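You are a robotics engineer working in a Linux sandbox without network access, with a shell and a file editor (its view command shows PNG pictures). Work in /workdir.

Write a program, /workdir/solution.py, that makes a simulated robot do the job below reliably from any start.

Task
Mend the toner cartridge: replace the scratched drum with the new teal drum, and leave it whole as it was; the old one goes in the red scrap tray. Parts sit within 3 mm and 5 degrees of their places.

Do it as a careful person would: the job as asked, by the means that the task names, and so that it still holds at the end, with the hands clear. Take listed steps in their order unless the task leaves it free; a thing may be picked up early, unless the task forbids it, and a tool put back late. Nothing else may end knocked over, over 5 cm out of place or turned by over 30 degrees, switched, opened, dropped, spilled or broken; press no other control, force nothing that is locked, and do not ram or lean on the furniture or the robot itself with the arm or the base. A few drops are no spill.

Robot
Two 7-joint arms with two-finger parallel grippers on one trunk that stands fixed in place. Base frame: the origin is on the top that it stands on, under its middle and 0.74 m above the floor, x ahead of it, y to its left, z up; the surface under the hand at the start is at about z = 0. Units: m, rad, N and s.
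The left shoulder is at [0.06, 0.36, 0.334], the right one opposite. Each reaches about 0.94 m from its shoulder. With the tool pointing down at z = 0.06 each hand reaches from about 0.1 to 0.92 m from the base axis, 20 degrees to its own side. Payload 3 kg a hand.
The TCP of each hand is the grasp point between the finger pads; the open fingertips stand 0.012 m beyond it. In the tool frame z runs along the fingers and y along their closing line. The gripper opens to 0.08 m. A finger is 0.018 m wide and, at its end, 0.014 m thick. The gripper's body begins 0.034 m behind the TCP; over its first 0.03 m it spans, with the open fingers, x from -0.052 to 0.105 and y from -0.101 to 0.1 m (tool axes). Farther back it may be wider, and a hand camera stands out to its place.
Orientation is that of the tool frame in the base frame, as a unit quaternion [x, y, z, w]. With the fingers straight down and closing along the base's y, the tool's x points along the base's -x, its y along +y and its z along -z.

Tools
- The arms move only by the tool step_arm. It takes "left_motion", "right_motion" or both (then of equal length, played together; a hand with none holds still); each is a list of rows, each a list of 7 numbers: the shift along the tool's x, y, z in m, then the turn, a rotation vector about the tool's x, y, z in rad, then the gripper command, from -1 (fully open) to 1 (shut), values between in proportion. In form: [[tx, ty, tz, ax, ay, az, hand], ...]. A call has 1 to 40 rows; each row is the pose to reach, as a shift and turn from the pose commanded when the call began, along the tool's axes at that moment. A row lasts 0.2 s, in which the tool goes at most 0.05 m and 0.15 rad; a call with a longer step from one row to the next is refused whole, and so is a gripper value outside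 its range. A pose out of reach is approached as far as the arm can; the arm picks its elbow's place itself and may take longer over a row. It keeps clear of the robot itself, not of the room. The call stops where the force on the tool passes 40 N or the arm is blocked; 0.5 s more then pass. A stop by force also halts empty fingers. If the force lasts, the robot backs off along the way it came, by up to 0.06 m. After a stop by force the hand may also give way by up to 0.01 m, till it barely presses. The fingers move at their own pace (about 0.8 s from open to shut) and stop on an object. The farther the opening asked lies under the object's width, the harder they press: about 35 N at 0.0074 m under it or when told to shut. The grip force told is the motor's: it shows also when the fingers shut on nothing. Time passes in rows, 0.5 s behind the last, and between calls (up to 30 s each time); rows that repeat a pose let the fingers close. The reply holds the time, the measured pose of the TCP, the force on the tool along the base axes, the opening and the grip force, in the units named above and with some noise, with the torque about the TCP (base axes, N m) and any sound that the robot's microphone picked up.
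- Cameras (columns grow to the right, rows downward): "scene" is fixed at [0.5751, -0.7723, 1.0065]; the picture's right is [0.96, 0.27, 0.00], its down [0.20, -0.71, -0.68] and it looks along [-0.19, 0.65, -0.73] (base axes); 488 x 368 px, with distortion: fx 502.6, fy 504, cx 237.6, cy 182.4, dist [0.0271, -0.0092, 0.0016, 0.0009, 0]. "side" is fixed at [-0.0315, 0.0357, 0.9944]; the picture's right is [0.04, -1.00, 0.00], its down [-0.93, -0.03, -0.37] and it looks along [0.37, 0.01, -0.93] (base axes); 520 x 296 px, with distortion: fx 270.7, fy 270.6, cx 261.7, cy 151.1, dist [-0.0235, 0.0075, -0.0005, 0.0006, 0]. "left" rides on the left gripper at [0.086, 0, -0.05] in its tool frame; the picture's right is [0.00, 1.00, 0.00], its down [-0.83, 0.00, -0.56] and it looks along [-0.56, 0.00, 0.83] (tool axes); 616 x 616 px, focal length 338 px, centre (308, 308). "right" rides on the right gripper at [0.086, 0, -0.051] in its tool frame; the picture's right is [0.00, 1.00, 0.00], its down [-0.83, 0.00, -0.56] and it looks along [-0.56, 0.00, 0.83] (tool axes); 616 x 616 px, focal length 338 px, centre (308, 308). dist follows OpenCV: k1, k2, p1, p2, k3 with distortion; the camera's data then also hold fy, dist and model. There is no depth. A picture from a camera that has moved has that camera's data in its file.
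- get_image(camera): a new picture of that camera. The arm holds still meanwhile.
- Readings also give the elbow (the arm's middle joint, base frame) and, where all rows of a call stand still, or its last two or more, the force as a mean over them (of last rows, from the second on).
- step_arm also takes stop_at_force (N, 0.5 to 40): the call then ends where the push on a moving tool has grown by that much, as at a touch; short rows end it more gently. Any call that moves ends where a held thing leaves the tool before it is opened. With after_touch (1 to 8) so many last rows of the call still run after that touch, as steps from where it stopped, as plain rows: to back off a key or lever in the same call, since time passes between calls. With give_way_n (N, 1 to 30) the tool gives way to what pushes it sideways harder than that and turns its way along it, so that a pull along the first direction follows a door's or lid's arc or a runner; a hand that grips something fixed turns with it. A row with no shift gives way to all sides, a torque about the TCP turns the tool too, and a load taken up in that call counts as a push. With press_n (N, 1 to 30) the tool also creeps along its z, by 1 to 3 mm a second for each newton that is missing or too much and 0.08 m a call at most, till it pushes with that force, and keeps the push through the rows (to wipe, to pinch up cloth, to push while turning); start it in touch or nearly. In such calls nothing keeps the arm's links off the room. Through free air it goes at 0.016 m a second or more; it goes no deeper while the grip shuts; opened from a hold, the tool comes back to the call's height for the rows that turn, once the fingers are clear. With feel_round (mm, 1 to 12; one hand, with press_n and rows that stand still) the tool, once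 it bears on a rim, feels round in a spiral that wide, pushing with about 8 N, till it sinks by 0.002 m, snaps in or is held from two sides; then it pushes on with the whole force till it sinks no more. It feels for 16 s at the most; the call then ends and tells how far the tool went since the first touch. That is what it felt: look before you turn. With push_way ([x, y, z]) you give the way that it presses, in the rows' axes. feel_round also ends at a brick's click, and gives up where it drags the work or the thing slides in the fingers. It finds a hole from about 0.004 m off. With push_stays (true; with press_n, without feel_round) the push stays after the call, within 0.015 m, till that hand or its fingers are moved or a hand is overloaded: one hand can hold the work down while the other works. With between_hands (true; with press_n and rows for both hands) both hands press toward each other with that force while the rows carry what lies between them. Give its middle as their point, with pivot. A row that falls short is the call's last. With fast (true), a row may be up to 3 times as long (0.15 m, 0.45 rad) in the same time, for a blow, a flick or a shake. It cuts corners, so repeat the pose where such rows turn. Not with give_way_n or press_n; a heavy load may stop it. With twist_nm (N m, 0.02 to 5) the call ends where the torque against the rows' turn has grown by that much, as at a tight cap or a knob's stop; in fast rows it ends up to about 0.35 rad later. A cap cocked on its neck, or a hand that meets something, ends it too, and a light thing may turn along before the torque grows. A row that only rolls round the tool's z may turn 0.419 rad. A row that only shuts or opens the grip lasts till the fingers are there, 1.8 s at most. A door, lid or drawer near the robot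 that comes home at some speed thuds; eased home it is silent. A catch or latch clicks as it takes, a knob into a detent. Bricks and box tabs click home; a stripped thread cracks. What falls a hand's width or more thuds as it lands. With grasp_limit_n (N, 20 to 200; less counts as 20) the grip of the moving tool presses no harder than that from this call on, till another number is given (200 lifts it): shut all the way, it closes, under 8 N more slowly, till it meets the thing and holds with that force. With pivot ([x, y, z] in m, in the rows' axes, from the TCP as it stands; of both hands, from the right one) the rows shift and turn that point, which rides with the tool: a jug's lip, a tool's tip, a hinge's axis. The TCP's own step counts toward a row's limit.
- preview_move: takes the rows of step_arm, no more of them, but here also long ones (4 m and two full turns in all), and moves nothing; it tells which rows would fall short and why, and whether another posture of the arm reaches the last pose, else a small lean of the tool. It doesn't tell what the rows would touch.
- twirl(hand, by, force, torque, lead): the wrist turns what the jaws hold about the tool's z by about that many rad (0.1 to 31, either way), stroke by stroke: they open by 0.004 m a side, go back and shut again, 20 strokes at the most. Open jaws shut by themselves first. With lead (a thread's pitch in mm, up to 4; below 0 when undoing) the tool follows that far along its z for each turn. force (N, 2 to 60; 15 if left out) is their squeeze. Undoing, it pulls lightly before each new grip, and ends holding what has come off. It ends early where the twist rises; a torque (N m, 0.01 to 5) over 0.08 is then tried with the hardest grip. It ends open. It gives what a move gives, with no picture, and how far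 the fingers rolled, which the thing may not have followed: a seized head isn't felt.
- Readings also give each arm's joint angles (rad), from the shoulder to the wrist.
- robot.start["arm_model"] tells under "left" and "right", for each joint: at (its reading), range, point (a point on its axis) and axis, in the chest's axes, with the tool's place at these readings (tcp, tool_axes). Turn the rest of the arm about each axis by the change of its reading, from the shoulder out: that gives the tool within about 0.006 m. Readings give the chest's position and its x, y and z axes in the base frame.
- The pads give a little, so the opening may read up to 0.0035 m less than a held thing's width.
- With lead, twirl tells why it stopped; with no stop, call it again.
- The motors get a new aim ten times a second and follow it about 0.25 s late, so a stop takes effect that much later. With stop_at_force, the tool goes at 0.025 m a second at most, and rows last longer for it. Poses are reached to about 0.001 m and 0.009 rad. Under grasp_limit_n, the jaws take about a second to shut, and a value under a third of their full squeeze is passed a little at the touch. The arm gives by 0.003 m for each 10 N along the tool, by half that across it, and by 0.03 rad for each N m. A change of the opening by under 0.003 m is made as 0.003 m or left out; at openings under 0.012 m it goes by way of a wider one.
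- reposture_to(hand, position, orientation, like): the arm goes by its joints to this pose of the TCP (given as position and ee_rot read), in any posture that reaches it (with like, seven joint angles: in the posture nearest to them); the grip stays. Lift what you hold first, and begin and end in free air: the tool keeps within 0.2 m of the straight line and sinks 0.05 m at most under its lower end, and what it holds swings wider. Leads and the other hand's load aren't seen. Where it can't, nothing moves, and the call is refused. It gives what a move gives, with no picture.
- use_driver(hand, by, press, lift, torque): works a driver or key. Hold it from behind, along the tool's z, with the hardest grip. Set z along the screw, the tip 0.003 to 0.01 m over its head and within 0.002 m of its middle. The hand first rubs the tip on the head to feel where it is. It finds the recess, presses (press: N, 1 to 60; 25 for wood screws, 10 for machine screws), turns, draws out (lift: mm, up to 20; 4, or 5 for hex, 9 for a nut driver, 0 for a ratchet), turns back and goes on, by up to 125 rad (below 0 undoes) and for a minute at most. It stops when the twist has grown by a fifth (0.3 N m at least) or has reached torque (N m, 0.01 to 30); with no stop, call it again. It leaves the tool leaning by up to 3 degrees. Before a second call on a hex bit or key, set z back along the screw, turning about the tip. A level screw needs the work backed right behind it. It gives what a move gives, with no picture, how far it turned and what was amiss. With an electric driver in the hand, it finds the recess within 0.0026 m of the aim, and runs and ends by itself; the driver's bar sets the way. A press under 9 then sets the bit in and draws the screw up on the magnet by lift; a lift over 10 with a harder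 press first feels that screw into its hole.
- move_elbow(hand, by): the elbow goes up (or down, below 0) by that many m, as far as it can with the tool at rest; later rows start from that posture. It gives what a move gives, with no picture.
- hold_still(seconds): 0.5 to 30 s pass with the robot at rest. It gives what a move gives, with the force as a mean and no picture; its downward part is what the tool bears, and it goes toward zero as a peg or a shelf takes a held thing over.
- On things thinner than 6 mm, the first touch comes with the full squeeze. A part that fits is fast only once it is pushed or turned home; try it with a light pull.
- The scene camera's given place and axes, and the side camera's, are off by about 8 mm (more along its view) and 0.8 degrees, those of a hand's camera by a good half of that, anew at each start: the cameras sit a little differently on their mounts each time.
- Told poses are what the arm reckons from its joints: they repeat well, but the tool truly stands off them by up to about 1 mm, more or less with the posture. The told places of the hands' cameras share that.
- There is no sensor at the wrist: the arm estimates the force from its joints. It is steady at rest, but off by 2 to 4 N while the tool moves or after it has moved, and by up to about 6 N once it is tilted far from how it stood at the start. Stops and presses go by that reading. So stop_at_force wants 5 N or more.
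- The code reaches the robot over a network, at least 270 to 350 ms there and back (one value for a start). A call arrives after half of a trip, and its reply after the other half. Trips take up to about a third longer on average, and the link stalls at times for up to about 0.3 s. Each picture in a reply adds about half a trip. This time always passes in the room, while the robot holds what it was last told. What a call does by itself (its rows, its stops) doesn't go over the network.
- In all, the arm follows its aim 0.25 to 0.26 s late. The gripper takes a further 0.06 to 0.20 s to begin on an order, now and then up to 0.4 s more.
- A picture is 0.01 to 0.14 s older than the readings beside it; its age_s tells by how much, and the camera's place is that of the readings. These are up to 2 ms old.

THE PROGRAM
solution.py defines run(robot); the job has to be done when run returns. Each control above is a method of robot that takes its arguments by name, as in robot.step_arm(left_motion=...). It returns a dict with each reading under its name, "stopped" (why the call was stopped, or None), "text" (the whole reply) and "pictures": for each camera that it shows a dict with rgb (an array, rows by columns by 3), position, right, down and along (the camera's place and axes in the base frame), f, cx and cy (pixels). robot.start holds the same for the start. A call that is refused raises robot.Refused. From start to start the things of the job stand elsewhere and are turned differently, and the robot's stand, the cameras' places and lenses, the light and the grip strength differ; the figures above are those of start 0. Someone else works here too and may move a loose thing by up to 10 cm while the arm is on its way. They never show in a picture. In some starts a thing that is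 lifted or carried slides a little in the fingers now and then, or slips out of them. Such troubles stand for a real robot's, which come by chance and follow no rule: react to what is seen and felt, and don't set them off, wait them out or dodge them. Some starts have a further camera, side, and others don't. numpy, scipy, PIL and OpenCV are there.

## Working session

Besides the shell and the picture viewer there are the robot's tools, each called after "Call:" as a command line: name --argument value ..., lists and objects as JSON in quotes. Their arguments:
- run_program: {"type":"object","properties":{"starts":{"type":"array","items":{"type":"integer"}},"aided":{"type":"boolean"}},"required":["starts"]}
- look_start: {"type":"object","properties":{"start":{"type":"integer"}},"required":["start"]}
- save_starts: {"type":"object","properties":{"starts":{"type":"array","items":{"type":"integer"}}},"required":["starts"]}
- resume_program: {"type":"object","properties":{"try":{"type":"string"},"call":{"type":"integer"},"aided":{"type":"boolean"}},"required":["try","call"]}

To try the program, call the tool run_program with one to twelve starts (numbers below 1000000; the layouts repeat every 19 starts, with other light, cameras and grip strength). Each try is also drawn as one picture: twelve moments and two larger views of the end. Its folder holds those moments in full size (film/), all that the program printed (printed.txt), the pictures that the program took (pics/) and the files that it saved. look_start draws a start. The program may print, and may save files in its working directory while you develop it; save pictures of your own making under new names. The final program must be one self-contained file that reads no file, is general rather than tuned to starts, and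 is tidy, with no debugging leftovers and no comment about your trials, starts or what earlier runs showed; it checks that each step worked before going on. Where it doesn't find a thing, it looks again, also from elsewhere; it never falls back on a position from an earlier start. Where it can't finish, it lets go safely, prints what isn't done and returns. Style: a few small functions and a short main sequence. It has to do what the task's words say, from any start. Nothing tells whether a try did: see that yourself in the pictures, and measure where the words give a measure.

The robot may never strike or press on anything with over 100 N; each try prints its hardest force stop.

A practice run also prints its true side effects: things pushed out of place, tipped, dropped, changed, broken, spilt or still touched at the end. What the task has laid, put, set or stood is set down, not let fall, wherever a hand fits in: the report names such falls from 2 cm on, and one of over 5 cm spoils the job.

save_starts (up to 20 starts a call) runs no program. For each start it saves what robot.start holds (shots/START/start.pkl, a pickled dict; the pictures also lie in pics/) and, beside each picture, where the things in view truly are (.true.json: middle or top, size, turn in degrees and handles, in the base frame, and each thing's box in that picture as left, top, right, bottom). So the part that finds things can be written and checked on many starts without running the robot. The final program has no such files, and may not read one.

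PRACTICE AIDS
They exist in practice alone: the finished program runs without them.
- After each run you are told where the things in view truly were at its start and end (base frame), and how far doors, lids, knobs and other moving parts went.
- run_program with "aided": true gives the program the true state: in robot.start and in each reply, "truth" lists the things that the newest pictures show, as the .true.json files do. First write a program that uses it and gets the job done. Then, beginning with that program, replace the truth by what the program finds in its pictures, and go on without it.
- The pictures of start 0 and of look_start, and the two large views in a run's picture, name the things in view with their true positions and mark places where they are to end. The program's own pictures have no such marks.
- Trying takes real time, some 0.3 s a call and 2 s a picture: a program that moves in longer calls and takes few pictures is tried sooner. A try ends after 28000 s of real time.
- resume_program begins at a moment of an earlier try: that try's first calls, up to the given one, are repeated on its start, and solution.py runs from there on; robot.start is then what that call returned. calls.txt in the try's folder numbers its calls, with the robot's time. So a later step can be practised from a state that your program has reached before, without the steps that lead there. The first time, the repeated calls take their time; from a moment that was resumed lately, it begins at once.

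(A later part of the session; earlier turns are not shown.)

Call:
run_program --starts '[1,3,5,6,7,12,13,10]' --aided true

```text
start 1: the program ran to its end; ended at 639 s after 372 calls; force stops 0; side effects: none; picture: runs/035_start1/film.png
truly, at the start (base frame, m): new teal drum middle [0.242, 0.133, 0.026], turned -96.0 degrees; bearing cap middle [0.098, 0.223, 0.046], turned -90.0 degrees; bearing cap middle [0.098, -0.043, 0.046], turned -90.0 degrees; drum guard middle [0.107, 0.09, 0.057], turned -90.0 degrees; scratched drum middle [0.098, 0.09, 0.034], turned -90.0 degrees; tray top [0.338, 0.09, 0.004], turned -90.0 degrees; cartridge leaflet middle [0.511, 0.126, 0.133], turned -87.0 degrees; red scrap tray middle [0.338, 0.09, 0.015], turned -90.0 degrees
truly, at the end (base frame, m): new teal drum middle [0.091, 0.09, 0.034], turned -90.0 degrees; bearing cap middle [0.091, 0.223, 0.046], turned -90.0 degrees; bearing cap middle [0.09, -0.043, 0.046], turned -90.0 degrees; drum guard middle [0.1, 0.09, 0.057], turned -90.0 degrees; scratched drum middle [0.331, 0.089, 0.017], turned -90.0 degrees; tray top [0.338, 0.09, 0.004], turned -90.0 degrees; red scrap tray middle [0.338, 0.09, 0.015], turned -90.0 degrees; drum cradle middle [0.242, 0.133, 0.012], turned -96.0 degrees; cartridge leaflet middle [0.511, 0.126, 0.133], turned -87.0 degrees; refilled toner cartridge middle [0.119, 0.09, 0.025], turned -90.0 degrees; six key cap middle [0.234, -0.158, 0.014], turned -90.0 degrees; zero key cap middle [0.192, -0.15, 0.014], turned -90.0 degrees; back key cap middle [0.15, -0.158, 0.014], turned -90.0 degrees; lock key cap middle [0.234, -0.2, 0.014], turned -90.0 degrees; minus key cap middle [0.192, -0.2, 0.014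], turned -90.0 degrees; key drying rack middle [0.196, -0.2, 0.007], turned -90.0 degrees
Trying again: nothing bears the guard
Trying again: nothing bears the guard
Trying again: nothing bears the guard
Trying again: nothing bears the guard
Trying again: nothing bears the guard
Trying again: nothing bears the guard
Trying again: nothing bears the guard
Trying again: the old drum slipped out of the fingers
vision 218 old drum [ 1.1 -0.8  2.9  0.2]
vision 222 old drum [ 1.2 -0.7  3.5  0.4]

start 3: the program ran to its end; ended at 532 s after 340 calls; force stops 6, the hardest at 53 N; side effects: tc bearing1 is still touched; tc worn drum was dropped, not set down; picture: runs/035_start3/film.png
truly, at the start (base frame, m): new teal drum middle [0.33, 0.019, 0.026], turned -95.0 degrees; bearing cap middle [0.198, 0.173, 0.046], turned -90.0 degrees; bearing cap middle [0.198, -0.093, 0.046], turned -90.0 degrees; drum guard middle [0.207, 0.04, 0.057], turned -90.0 degrees; scratched drum middle [0.198, 0.04, 0.034], turned -90.0 degrees; tray top [0.438, 0.04, 0.004], turned -90.0 degrees; key chart middle [0.529, -0.41, 0.133], turned -90.0 degrees; cartridge leaflet middle [0.611, 0.044, 0.133], turned -88.0 degrees
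truly, at the end (base frame, m): new teal drum middle [0.33, 0.019, 0.026], turned -95.0 degrees; bearing cap middle [0.256, 0.141, 0.06], turned -90.0 degrees; bearing cap middle [0.249, -0.067, 0.059], turned -91.0 degrees; drum guard middle [0.104, 0.051, 0.015], turned -90.0 degrees; scratched drum middle [0.386, 0.038, 0.013], turned -91.0 degrees; tray top [0.443, 0.04, 0.004], turned -89.0 degrees; red scrap tray middle [0.443, 0.04, 0.015], turned -89.0 degrees; drum cradle middle [0.33, 0.019, 0.012], turned -95.0 degrees; refilled toner cartridge middle [0.225, 0.04, 0.025], turned -90.0 degrees; cartridge leaflet middle [0.611, 0.044, 0.133], turned -88.0 degrees; zero key cap middle [0.292, -0.2, 0.014], turned -90.0 degrees; six key cap middle [0.334, -0.208, 0.014], turned -90.0 degrees; back key cap middle [0.25, -0.208, 0.014], turned -90.0 degrees; lock key cap middle [0.334, -0.25, 0.014], turned -90.0 degrees; minus key cap middle [0.292, -0.25, 0.014], turned -90.0 degrees; key drying rack middle [0.296, -0.25, 0.007], turned -90.0 degrees
Trying again: nothing bears the guard
Trying again: the old drum slipped out of the fingers
Trying again: the right hand stopped in row 8 (right hand): the force on the tool passed its limit at 40 N (the readings are from after the stop); the commanded pose is now the measured one
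Trying again: the right hand stopped in row 8 (right hand): the force on the tool passed its limit at 44 N (the readings are from after the stop); the commanded pose is now the measured one
Trying again: the right hand stopped in row 3 (right hand): the force on the tool passed its limit at 53 N (the readings are from after the stop); the commanded pose is now the measured one
vision 224 old drum [0.  0.1 3.2 0.7]
Trying again: the old drum is out of reach
vision 238 old drum [0.2 0.2 3.1 0.7]
Trying again: the old drum is out of reach
Trying again: the fingers missed the old drum
Trying again: the right hand stopped in row 8 (right hand): the force on the tool passed its limit at 40 N (the readings are from after the stop); the commanded pose is now the measured one
Trying again: the right hand stopped in row 8 (right hand): the force on the tool passed its limit at 40 N (the readings are from after the stop); the commanded pose is now the measured one
Trying again: the old drum is out of reach
vision 321 old drum [0.2 0.1 3.1 0.7]
Trying again: the old drum is out of reach
Trying again: the right hand stopped in row 8 (right hand): the force on the tool passed its limit at 40 N (the readings are from after the stop); the commanded pose is now the measured one
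Not done: a step keeps failing

start 5: the program ran to its end; ended at 528 s after 314 calls; force stops 0; side effects: none; picture: runs/035_start5/film.png
truly, at the start (base frame, m): new teal drum middle [0.277, 0.048, 0.026], turned -90.0 degrees; bearing cap middle [0.148, 0.223, 0.046], turned -90.0 degrees; bearing cap middle [0.148, -0.043, 0.046], turned -90.0 degrees; drum guard middle [0.157, 0.09, 0.057], turned -90.0 degrees; scratched drum middle [0.148, 0.09, 0.034], turned -90.0 degrees; tray top [0.388, 0.09, 0.004], turned -90.0 degrees; cartridge leaflet middle [0.555, 0.131, 0.133], turned -87.0 degrees; red scrap tray middle [0.388, 0.09, 0.015], turned -90.0 degrees; drum cradle middle [0.277, 0.048, 0.012], turned -90.0 degrees; six key cap middle [0.284, -0.158, 0.014], turned -90.0 degrees; lock key cap middle [0.284, -0.2, 0.014], turned -90.0 degrees; zero key cap middle [0.242, -0.15, 0.014], turned -90.0 degrees; refilled toner cartridge middle [0.177, 0.09, 0.025], turned -90.0 degrees; point key cap middle [0.284, -0.242, 0.014], turned -90.0 degrees; minus key cap middle [0.242, -0.2, 0.014], turned -90.0 degrees; key drying rack middle [0.246, -0.2, 0.007], turned -90.0 degrees
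truly, at the end (base frame, m): new teal drum middle [0.146, 0.092, 0.034], turned -91.0 degrees; bearing cap middle [0.147, 0.226, 0.046], turned -91.0 degrees; bearing cap middle [0.144, -0.04, 0.046], turned -91.0 degrees; drum guard middle [0.155, 0.092, 0.057], turned -90.0 degrees; scratched drum middle [0.384, 0.09, 0.017], turned -90.0 degrees; tray top [0.388, 0.09, 0.004], turned -90.0 degrees; refilled toner cartridge middle [0.174, 0.092, 0.025], turned -91.0 degrees; drum cradle middle [0.277, 0.048, 0.012], turned -90.0 degrees; red scrap tray middle [0.388, 0.09, 0.015], turned -90.0 degrees; cartridge leaflet middle [0.555, 0.131, 0.133], turned -87.0 degrees; zero key cap middle [0.242, -0.15, 0.014], turned -90.0 degrees; six key cap middle [0.284, -0.158, 0.014], turned -90.0 degrees; back key cap middle [0.2, -0.158, 0.014], turned -90.0 degrees; lock key cap middle [0.284, -0.2, 0.014], turned -90.0 degrees; minus key cap middle [0.242, -0.2, 0.014], turned -90.0 degrees; eight key cap middle [0.2, -0.2, 0.014], turned -90.0 degrees

start 6: the program ran to its end; ended at 545 s after 346 calls; force stops 0; side effects: none; picture: runs/035_start6/film.png
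truly, at the start (base frame, m): new teal drum middle [0.23, 0.029, 0.026], turned -93.0 degrees; bearing cap middle [0.098, 0.223, 0.046], turned -90.0 degrees; bearing cap middle [0.098, -0.043, 0.046], turned -90.0 degrees; drum guard middle [0.107, 0.09, 0.057], turned -90.0 degrees; scratched drum middle [0.098, 0.09, 0.034], turned -90.0 degrees; tray top [0.338, 0.09, 0.004], turned -90.0 degrees; cartridge leaflet middle [0.521, 0.089, 0.133], turned -88.0 degrees; red scrap tray middle [0.338, 0.09, 0.015], turned -90.0 degrees; drum cradle middle [0.23, 0.029, 0.012], turned -93.0 degrees; six key cap middle [0.234, -0.158, 0.014], turned -90.0 degrees; lock key cap middle [0.234, -0.2, 0.014], turned -90.0 degrees; zero key cap middle [0.192, -0.15, 0.014], turned -90.0 degrees; key chart middle [0.429, -0.36, 0.133], turned -90.0 degrees; refilled toner cartridge middle [0.126, 0.09, 0.025], turned -90.0 degrees
truly, at the end (base frame, m): new teal drum middle [0.092, 0.09, 0.034], turned -90.0 degrees; bearing cap middle [0.093, 0.223, 0.046], turned -90.0 degrees; bearing cap middle [0.092, -0.043, 0.046], turned -90.0 degrees; drum guard middle [0.101, 0.09, 0.057], turned -90.0 degrees; scratched drum middle [0.333, 0.09, 0.017], turned -90.0 degrees; tray top [0.338, 0.09, 0.004], turned -90.0 degrees; red scrap tray middle [0.338, 0.09, 0.015], turned -90.0 degrees; drum cradle middle [0.23, 0.029, 0.012], turned -93.0 degrees; refilled toner cartridge middle [0.121, 0.09, 0.025], turned -90.0 degrees; cartridge leaflet middle [0.521, 0.089, 0.133], turned -88.0 degrees; six key cap middle [0.234, -0.158, 0.014], turned -90.0 degrees; zero key cap middle [0.192, -0.15, 0.014], turned -90.0 degrees; back key cap middle [0.15, -0.158, 0.014], turned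 -90.0 degrees; lock key cap middle [0.234, -0.2, 0.014], turned -90.0 degrees; minus key cap middle [0.192, -0.2, 0.014], turned -90.0 degrees; key drying rack middle [0.196, -0.2, 0.007], turned -90.0 degrees

start 7: the program ran to its end; ended at 472 s after 282 calls; force stops 0; side effects: none; picture: runs/035_start7/film.png
truly, at the start (base frame, m): new teal drum middle [0.338, 0.066, 0.026], turned -87.0 degrees; bearing cap middle [0.198, 0.173, 0.046], turned -90.0 degrees; bearing cap middle [0.198, -0.093, 0.046], turned -90.0 degrees; drum guard middle [0.207, 0.04, 0.057], turned -90.0 degrees; scratched drum middle [0.198, 0.04, 0.034], turned -90.0 degrees; tray top [0.438, 0.04, 0.004], turned -90.0 degrees; cartridge leaflet middle [0.596, 0.048, 0.133], turned -91.0 degrees; red scrap tray middle [0.438, 0.04, 0.015], turned -90.0 degrees; key chart middle [0.529, -0.41, 0.133], turned -90.0 degrees; six key cap middle [0.334, -0.208, 0.014], turned -90.0 degrees; lock key cap middle [0.334, -0.25, 0.014], turned -90.0 degrees; drum cradle middle [0.338, 0.066, 0.012], turned -87.0 degrees; zero key cap middle [0.292, -0.2, 0.014], turned -90.0 degrees; point key cap middle [0.334, -0.292, 0.014], turned -90.0 degrees; minus key cap middle [0.292, -0.25, 0.014], turned -90.0 degrees; key drying rack middle [0.296, -0.25, 0.007], turned -90.0 degrees
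truly, at the end (base frame, m): new teal drum middle [0.196, 0.04, 0.034], turned -90.0 degrees; bearing cap middle [0.196, 0.173, 0.046], turned -90.0 degrees; bearing cap middle [0.195, -0.093, 0.046], turned -90.0 degrees; drum guard middle [0.205, 0.04, 0.057], turned -90.0 degrees; scratched drum middle [0.434, 0.041, 0.017], turned -90.0 degrees; tray top [0.438, 0.04, 0.004], turned -90.0 degrees; refilled toner cartridge middle [0.224, 0.04, 0.025], turned -90.0 degrees; drum cradle middle [0.338, 0.066, 0.012], turned -87.0 degrees; red scrap tray middle [0.438, 0.04, 0.015], turned -90.0 degrees; cartridge leaflet middle [0.596, 0.048, 0.133], turned -91.0 degrees; zero key cap middle [0.292, -0.2, 0.014], turned -90.0 degrees; back key cap middle [0.25, -0.208, 0.014], turned -90.0 degrees; six key cap middle [0.334, -0.208, 0.014], turned -90.0 degrees; minus key cap middle [0.292, -0.25, 0.014], turned -90.0 degrees; eight key cap middle [0.25, -0.25, 0.014], turned -90.0 degrees; lock key cap middle [0.334, -0.25, 0.014], turned -90.0 degrees

start 12: the program ran to its end; ended at 459 s after 270 calls; force stops 0; side effects: none; picture: runs/035_start12/film.png
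truly, at the start (base frame, m): new teal drum middle [0.279, -0.025, 0.026], turned -94.0 degrees; bearing cap middle [0.148, 0.173, 0.046], turned -90.0 degrees; bearing cap middle [0.148, -0.093, 0.046], turned -90.0 degrees; drum guard middle [0.157, 0.04, 0.057], turned -90.0 degrees; scratched drum middle [0.148, 0.04, 0.034], turned -90.0 degrees; tray top [0.388, 0.04, 0.004], turned -90.0 degrees; cartridge leaflet middle [0.556, 0.139, 0.133], turned -87.0 degrees; key chart middle [0.479, -0.41, 0.133], turned -90.0 degrees; six key cap middle [0.284, -0.208, 0.014], turned -90.0 degrees; lock key cap middle [0.284, -0.25, 0.014], turned -90.0 degrees; point key cap middle [0.284, -0.292, 0.014], turned -90.0 degrees; zero key cap middle [0.242, -0.2, 0.014], turned -90.0 degrees; minus key cap middle [0.242, -0.25, 0.014], turned -90.0 degrees; red scrap tray middle [0.388, 0.04, 0.015], turned -90.0 degrees; key drying rack middle [0.246, -0.25, 0.007], turned -90.0 degrees; drum cradle middle [0.279, -0.025, 0.012], turned -94.0 degrees
truly, at the end (base frame, m): new teal drum middle [0.147, 0.042, 0.034], turned -90.0 degrees; bearing cap middle [0.148, 0.174, 0.046], turned -90.0 degrees; bearing cap middle [0.147, -0.092, 0.046], turned -90.0 degrees; drum guard middle [0.156, 0.041, 0.057], turned -90.0 degrees; scratched drum middle [0.383, 0.04, 0.017], turned -90.0 degrees; tray top [0.388, 0.04, 0.004], turned -90.0 degrees; refilled toner cartridge middle [0.176, 0.041, 0.025], turned -90.0 degrees; drum cradle middle [0.28, -0.025, 0.012], turned -94.0 degrees; red scrap tray middle [0.388, 0.04, 0.015], turned -90.0 degrees; cartridge leaflet middle [0.556, 0.139, 0.133], turned -87.0 degrees; zero key cap middle [0.242, -0.2, 0.014],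 turned -90.0 degrees; six key cap middle [0.284, -0.208, 0.014], turned -90.0 degrees; back key cap middle [0.2, -0.208, 0.014], turned -90.0 degrees; lock key cap middle [0.284, -0.25, 0.014], turned -90.0 degrees; minus key cap middle [0.242, -0.25, 0.014], turned -90.0 degrees; eight key cap middle [0.2, -0.25, 0.014], turned -90.0 degrees

start 13: the program ran to its end; ended at 521 s after 300 calls; force stops 0; side effects: none; picture: runs/035_start13/film.png
truly, at the start (base frame, m): new teal drum middle [0.117, 0.003, 0.013], turned -96.0 degrees; bearing cap middle [0.198, 0.173, 0.046], turned -90.0 degrees; bearing cap middle [0.198, -0.093, 0.046], turned -90.0 degrees; drum guard middle [0.207, 0.04, 0.057], turned -90.0 degrees; tray top [0.438, 0.04, 0.004], turned -90.0 degrees; key chart middle [0.529, -0.41, 0.133], turned -90.0 degrees; cartridge leaflet middle [0.601, 0.091, 0.133], turned -92.0 degrees; six key cap middle [0.334, -0.208, 0.014], turned -90.0 degrees; lock key cap middle [0.334, -0.25, 0.014], turned -90.0 degrees; red scrap tray middle [0.438, 0.04, 0.015], turned -90.0 degrees; point key cap middle [0.334, -0.292, 0.014], turned -90.0 degrees; zero key cap middle [0.292, -0.2, 0.014], turned -90.0 degrees; minus key cap middle [0.292, -0.25, 0.014], turned -90.0 degrees; key drying rack middle [0.296, -0.25, 0.007], turned -90.0 degrees; two key cap middle [0.292, -0.292, 0.014], turned -90.0 degrees; drum cradle middle [0.338, 0.04, 0.012], turned -90.0 degrees
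truly, at the end (base frame, m): new teal drum middle [0.195, 0.038, 0.034], turned -90.0 degrees; bearing cap middle [0.195, 0.171, 0.046], turned -90.0 degrees; bearing cap middle [0.195, -0.095, 0.046], turned -90.0 degrees; drum guard middle [0.204, 0.038, 0.057], turned -90.0 degrees; scratched drum middle [0.433, 0.04, 0.017], turned -90.0 degrees; tray top [0.438, 0.04, 0.004], turned -90.0 degrees; refilled toner cartridge middle [0.223, 0.038, 0.025], turned -90.0 degrees; drum cradle middle [0.338, 0.04, 0.012], turned -90.0 degrees; red scrap tray middle [0.438, 0.04, 0.015], turned -90.0 degrees; cartridge leaflet middle [0.601, 0.091, 0.133], turned -92.0 degrees; zero key cap middle [0.292, -0.2, 0.014], turned -90.0 degrees; back key cap middle [0.25, -0.208, 0.014], turned -90.0 degrees; six key cap middle [0.334, -0.208, 0.014], turned -90.0 degrees; minus key cap middle [0.292, -0.25, 0.014], turned -90.0 degrees; eight key cap middle [0.25, -0.25, 0.014], turned -90.0 degrees; lock key cap middle [0.334, -0.25, 0.014], turned -90.0 degrees
Trying again: the cap does not go into its seat

start 10: the program ran to its end; ended at 509 s after 314 calls; force stops 0; side effects: none; picture: runs/035_start10/film.png
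truly, at the start (base frame, m): new teal drum middle [0.335, 0.1, 0.026], turned -96.0 degrees; bearing cap middle [0.198, 0.273, 0.046], turned -90.0 degrees; bearing cap middle [0.198, 0.007, 0.046], turned -90.0 degrees; drum guard middle [0.207, 0.14, 0.057], turned -90.0 degrees; scratched drum middle [0.198, 0.14, 0.034], turned -90.0 degrees; tray top [0.438, 0.14, 0.004], turned -90.0 degrees; cartridge leaflet middle [0.624, 0.143, 0.133], turned -89.0 degrees; red scrap tray middle [0.438, 0.14, 0.015], turned -90.0 degrees; key chart middle [0.529, -0.31, 0.133], turned -90.0 degrees; six key cap middle [0.334, -0.108, 0.014], turned -90.0 degrees; lock key cap middle [0.334, -0.15, 0.014], turned -90.0 degrees; drum cradle middle [0.335, 0.1, 0.012], turned -96.0 degrees; zero key cap middle [0.292, -0.1, 0.014], turned -90.0 degrees; point key cap middle [0.334, -0.192, 0.014], turned -90.0 degrees; minus key cap middle [0.292, -0.15, 0.014], turned -90.0 degrees; key drying rack middle [0.296, -0.15, 0.007], turned -90.0 degrees
truly, at the end (base frame, m): new teal drum middle [0.194, 0.141, 0.034], turned -90.0 degrees; bearing cap middle [0.193, 0.274, 0.046], turned -89.0 degrees; bearing cap middle [0.195, 0.008, 0.046], turned -90.0 degrees; drum guard middle [0.203, 0.141, 0.057], turned -90.0 degrees; scratched drum middle [0.433, 0.14, 0.017], turned -90.0 degrees; tray top [0.438, 0.14, 0.004], turned -90.0 degrees; refilled toner cartridge middle [0.223, 0.142, 0.025], turned -90.0 degrees; drum cradle middle [0.334, 0.1, 0.012], turned -96.0 degrees; zero key cap middle [0.292, -0.1, 0.014], turned -90.0 degrees; red scrap tray middle [0.438, 0.14, 0.015], turned -90.0 degrees; back key cap middle [0.25, -0.108, 0.014], turned -90.0 degrees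; six key cap middle [0.334, -0.108, 0.014], turned -90.0 degrees; minus key cap middle [0.292, -0.15, 0.014], turned -90.0 degrees; eight key cap middle [0.25, -0.15, 0.014], turned -90.0 degrees; lock key cap middle [0.334, -0.15, 0.014], turned -90.0 degrees; key drying rack middle [0.296, -0.15, 0.007], turned -90.0 degrees
```

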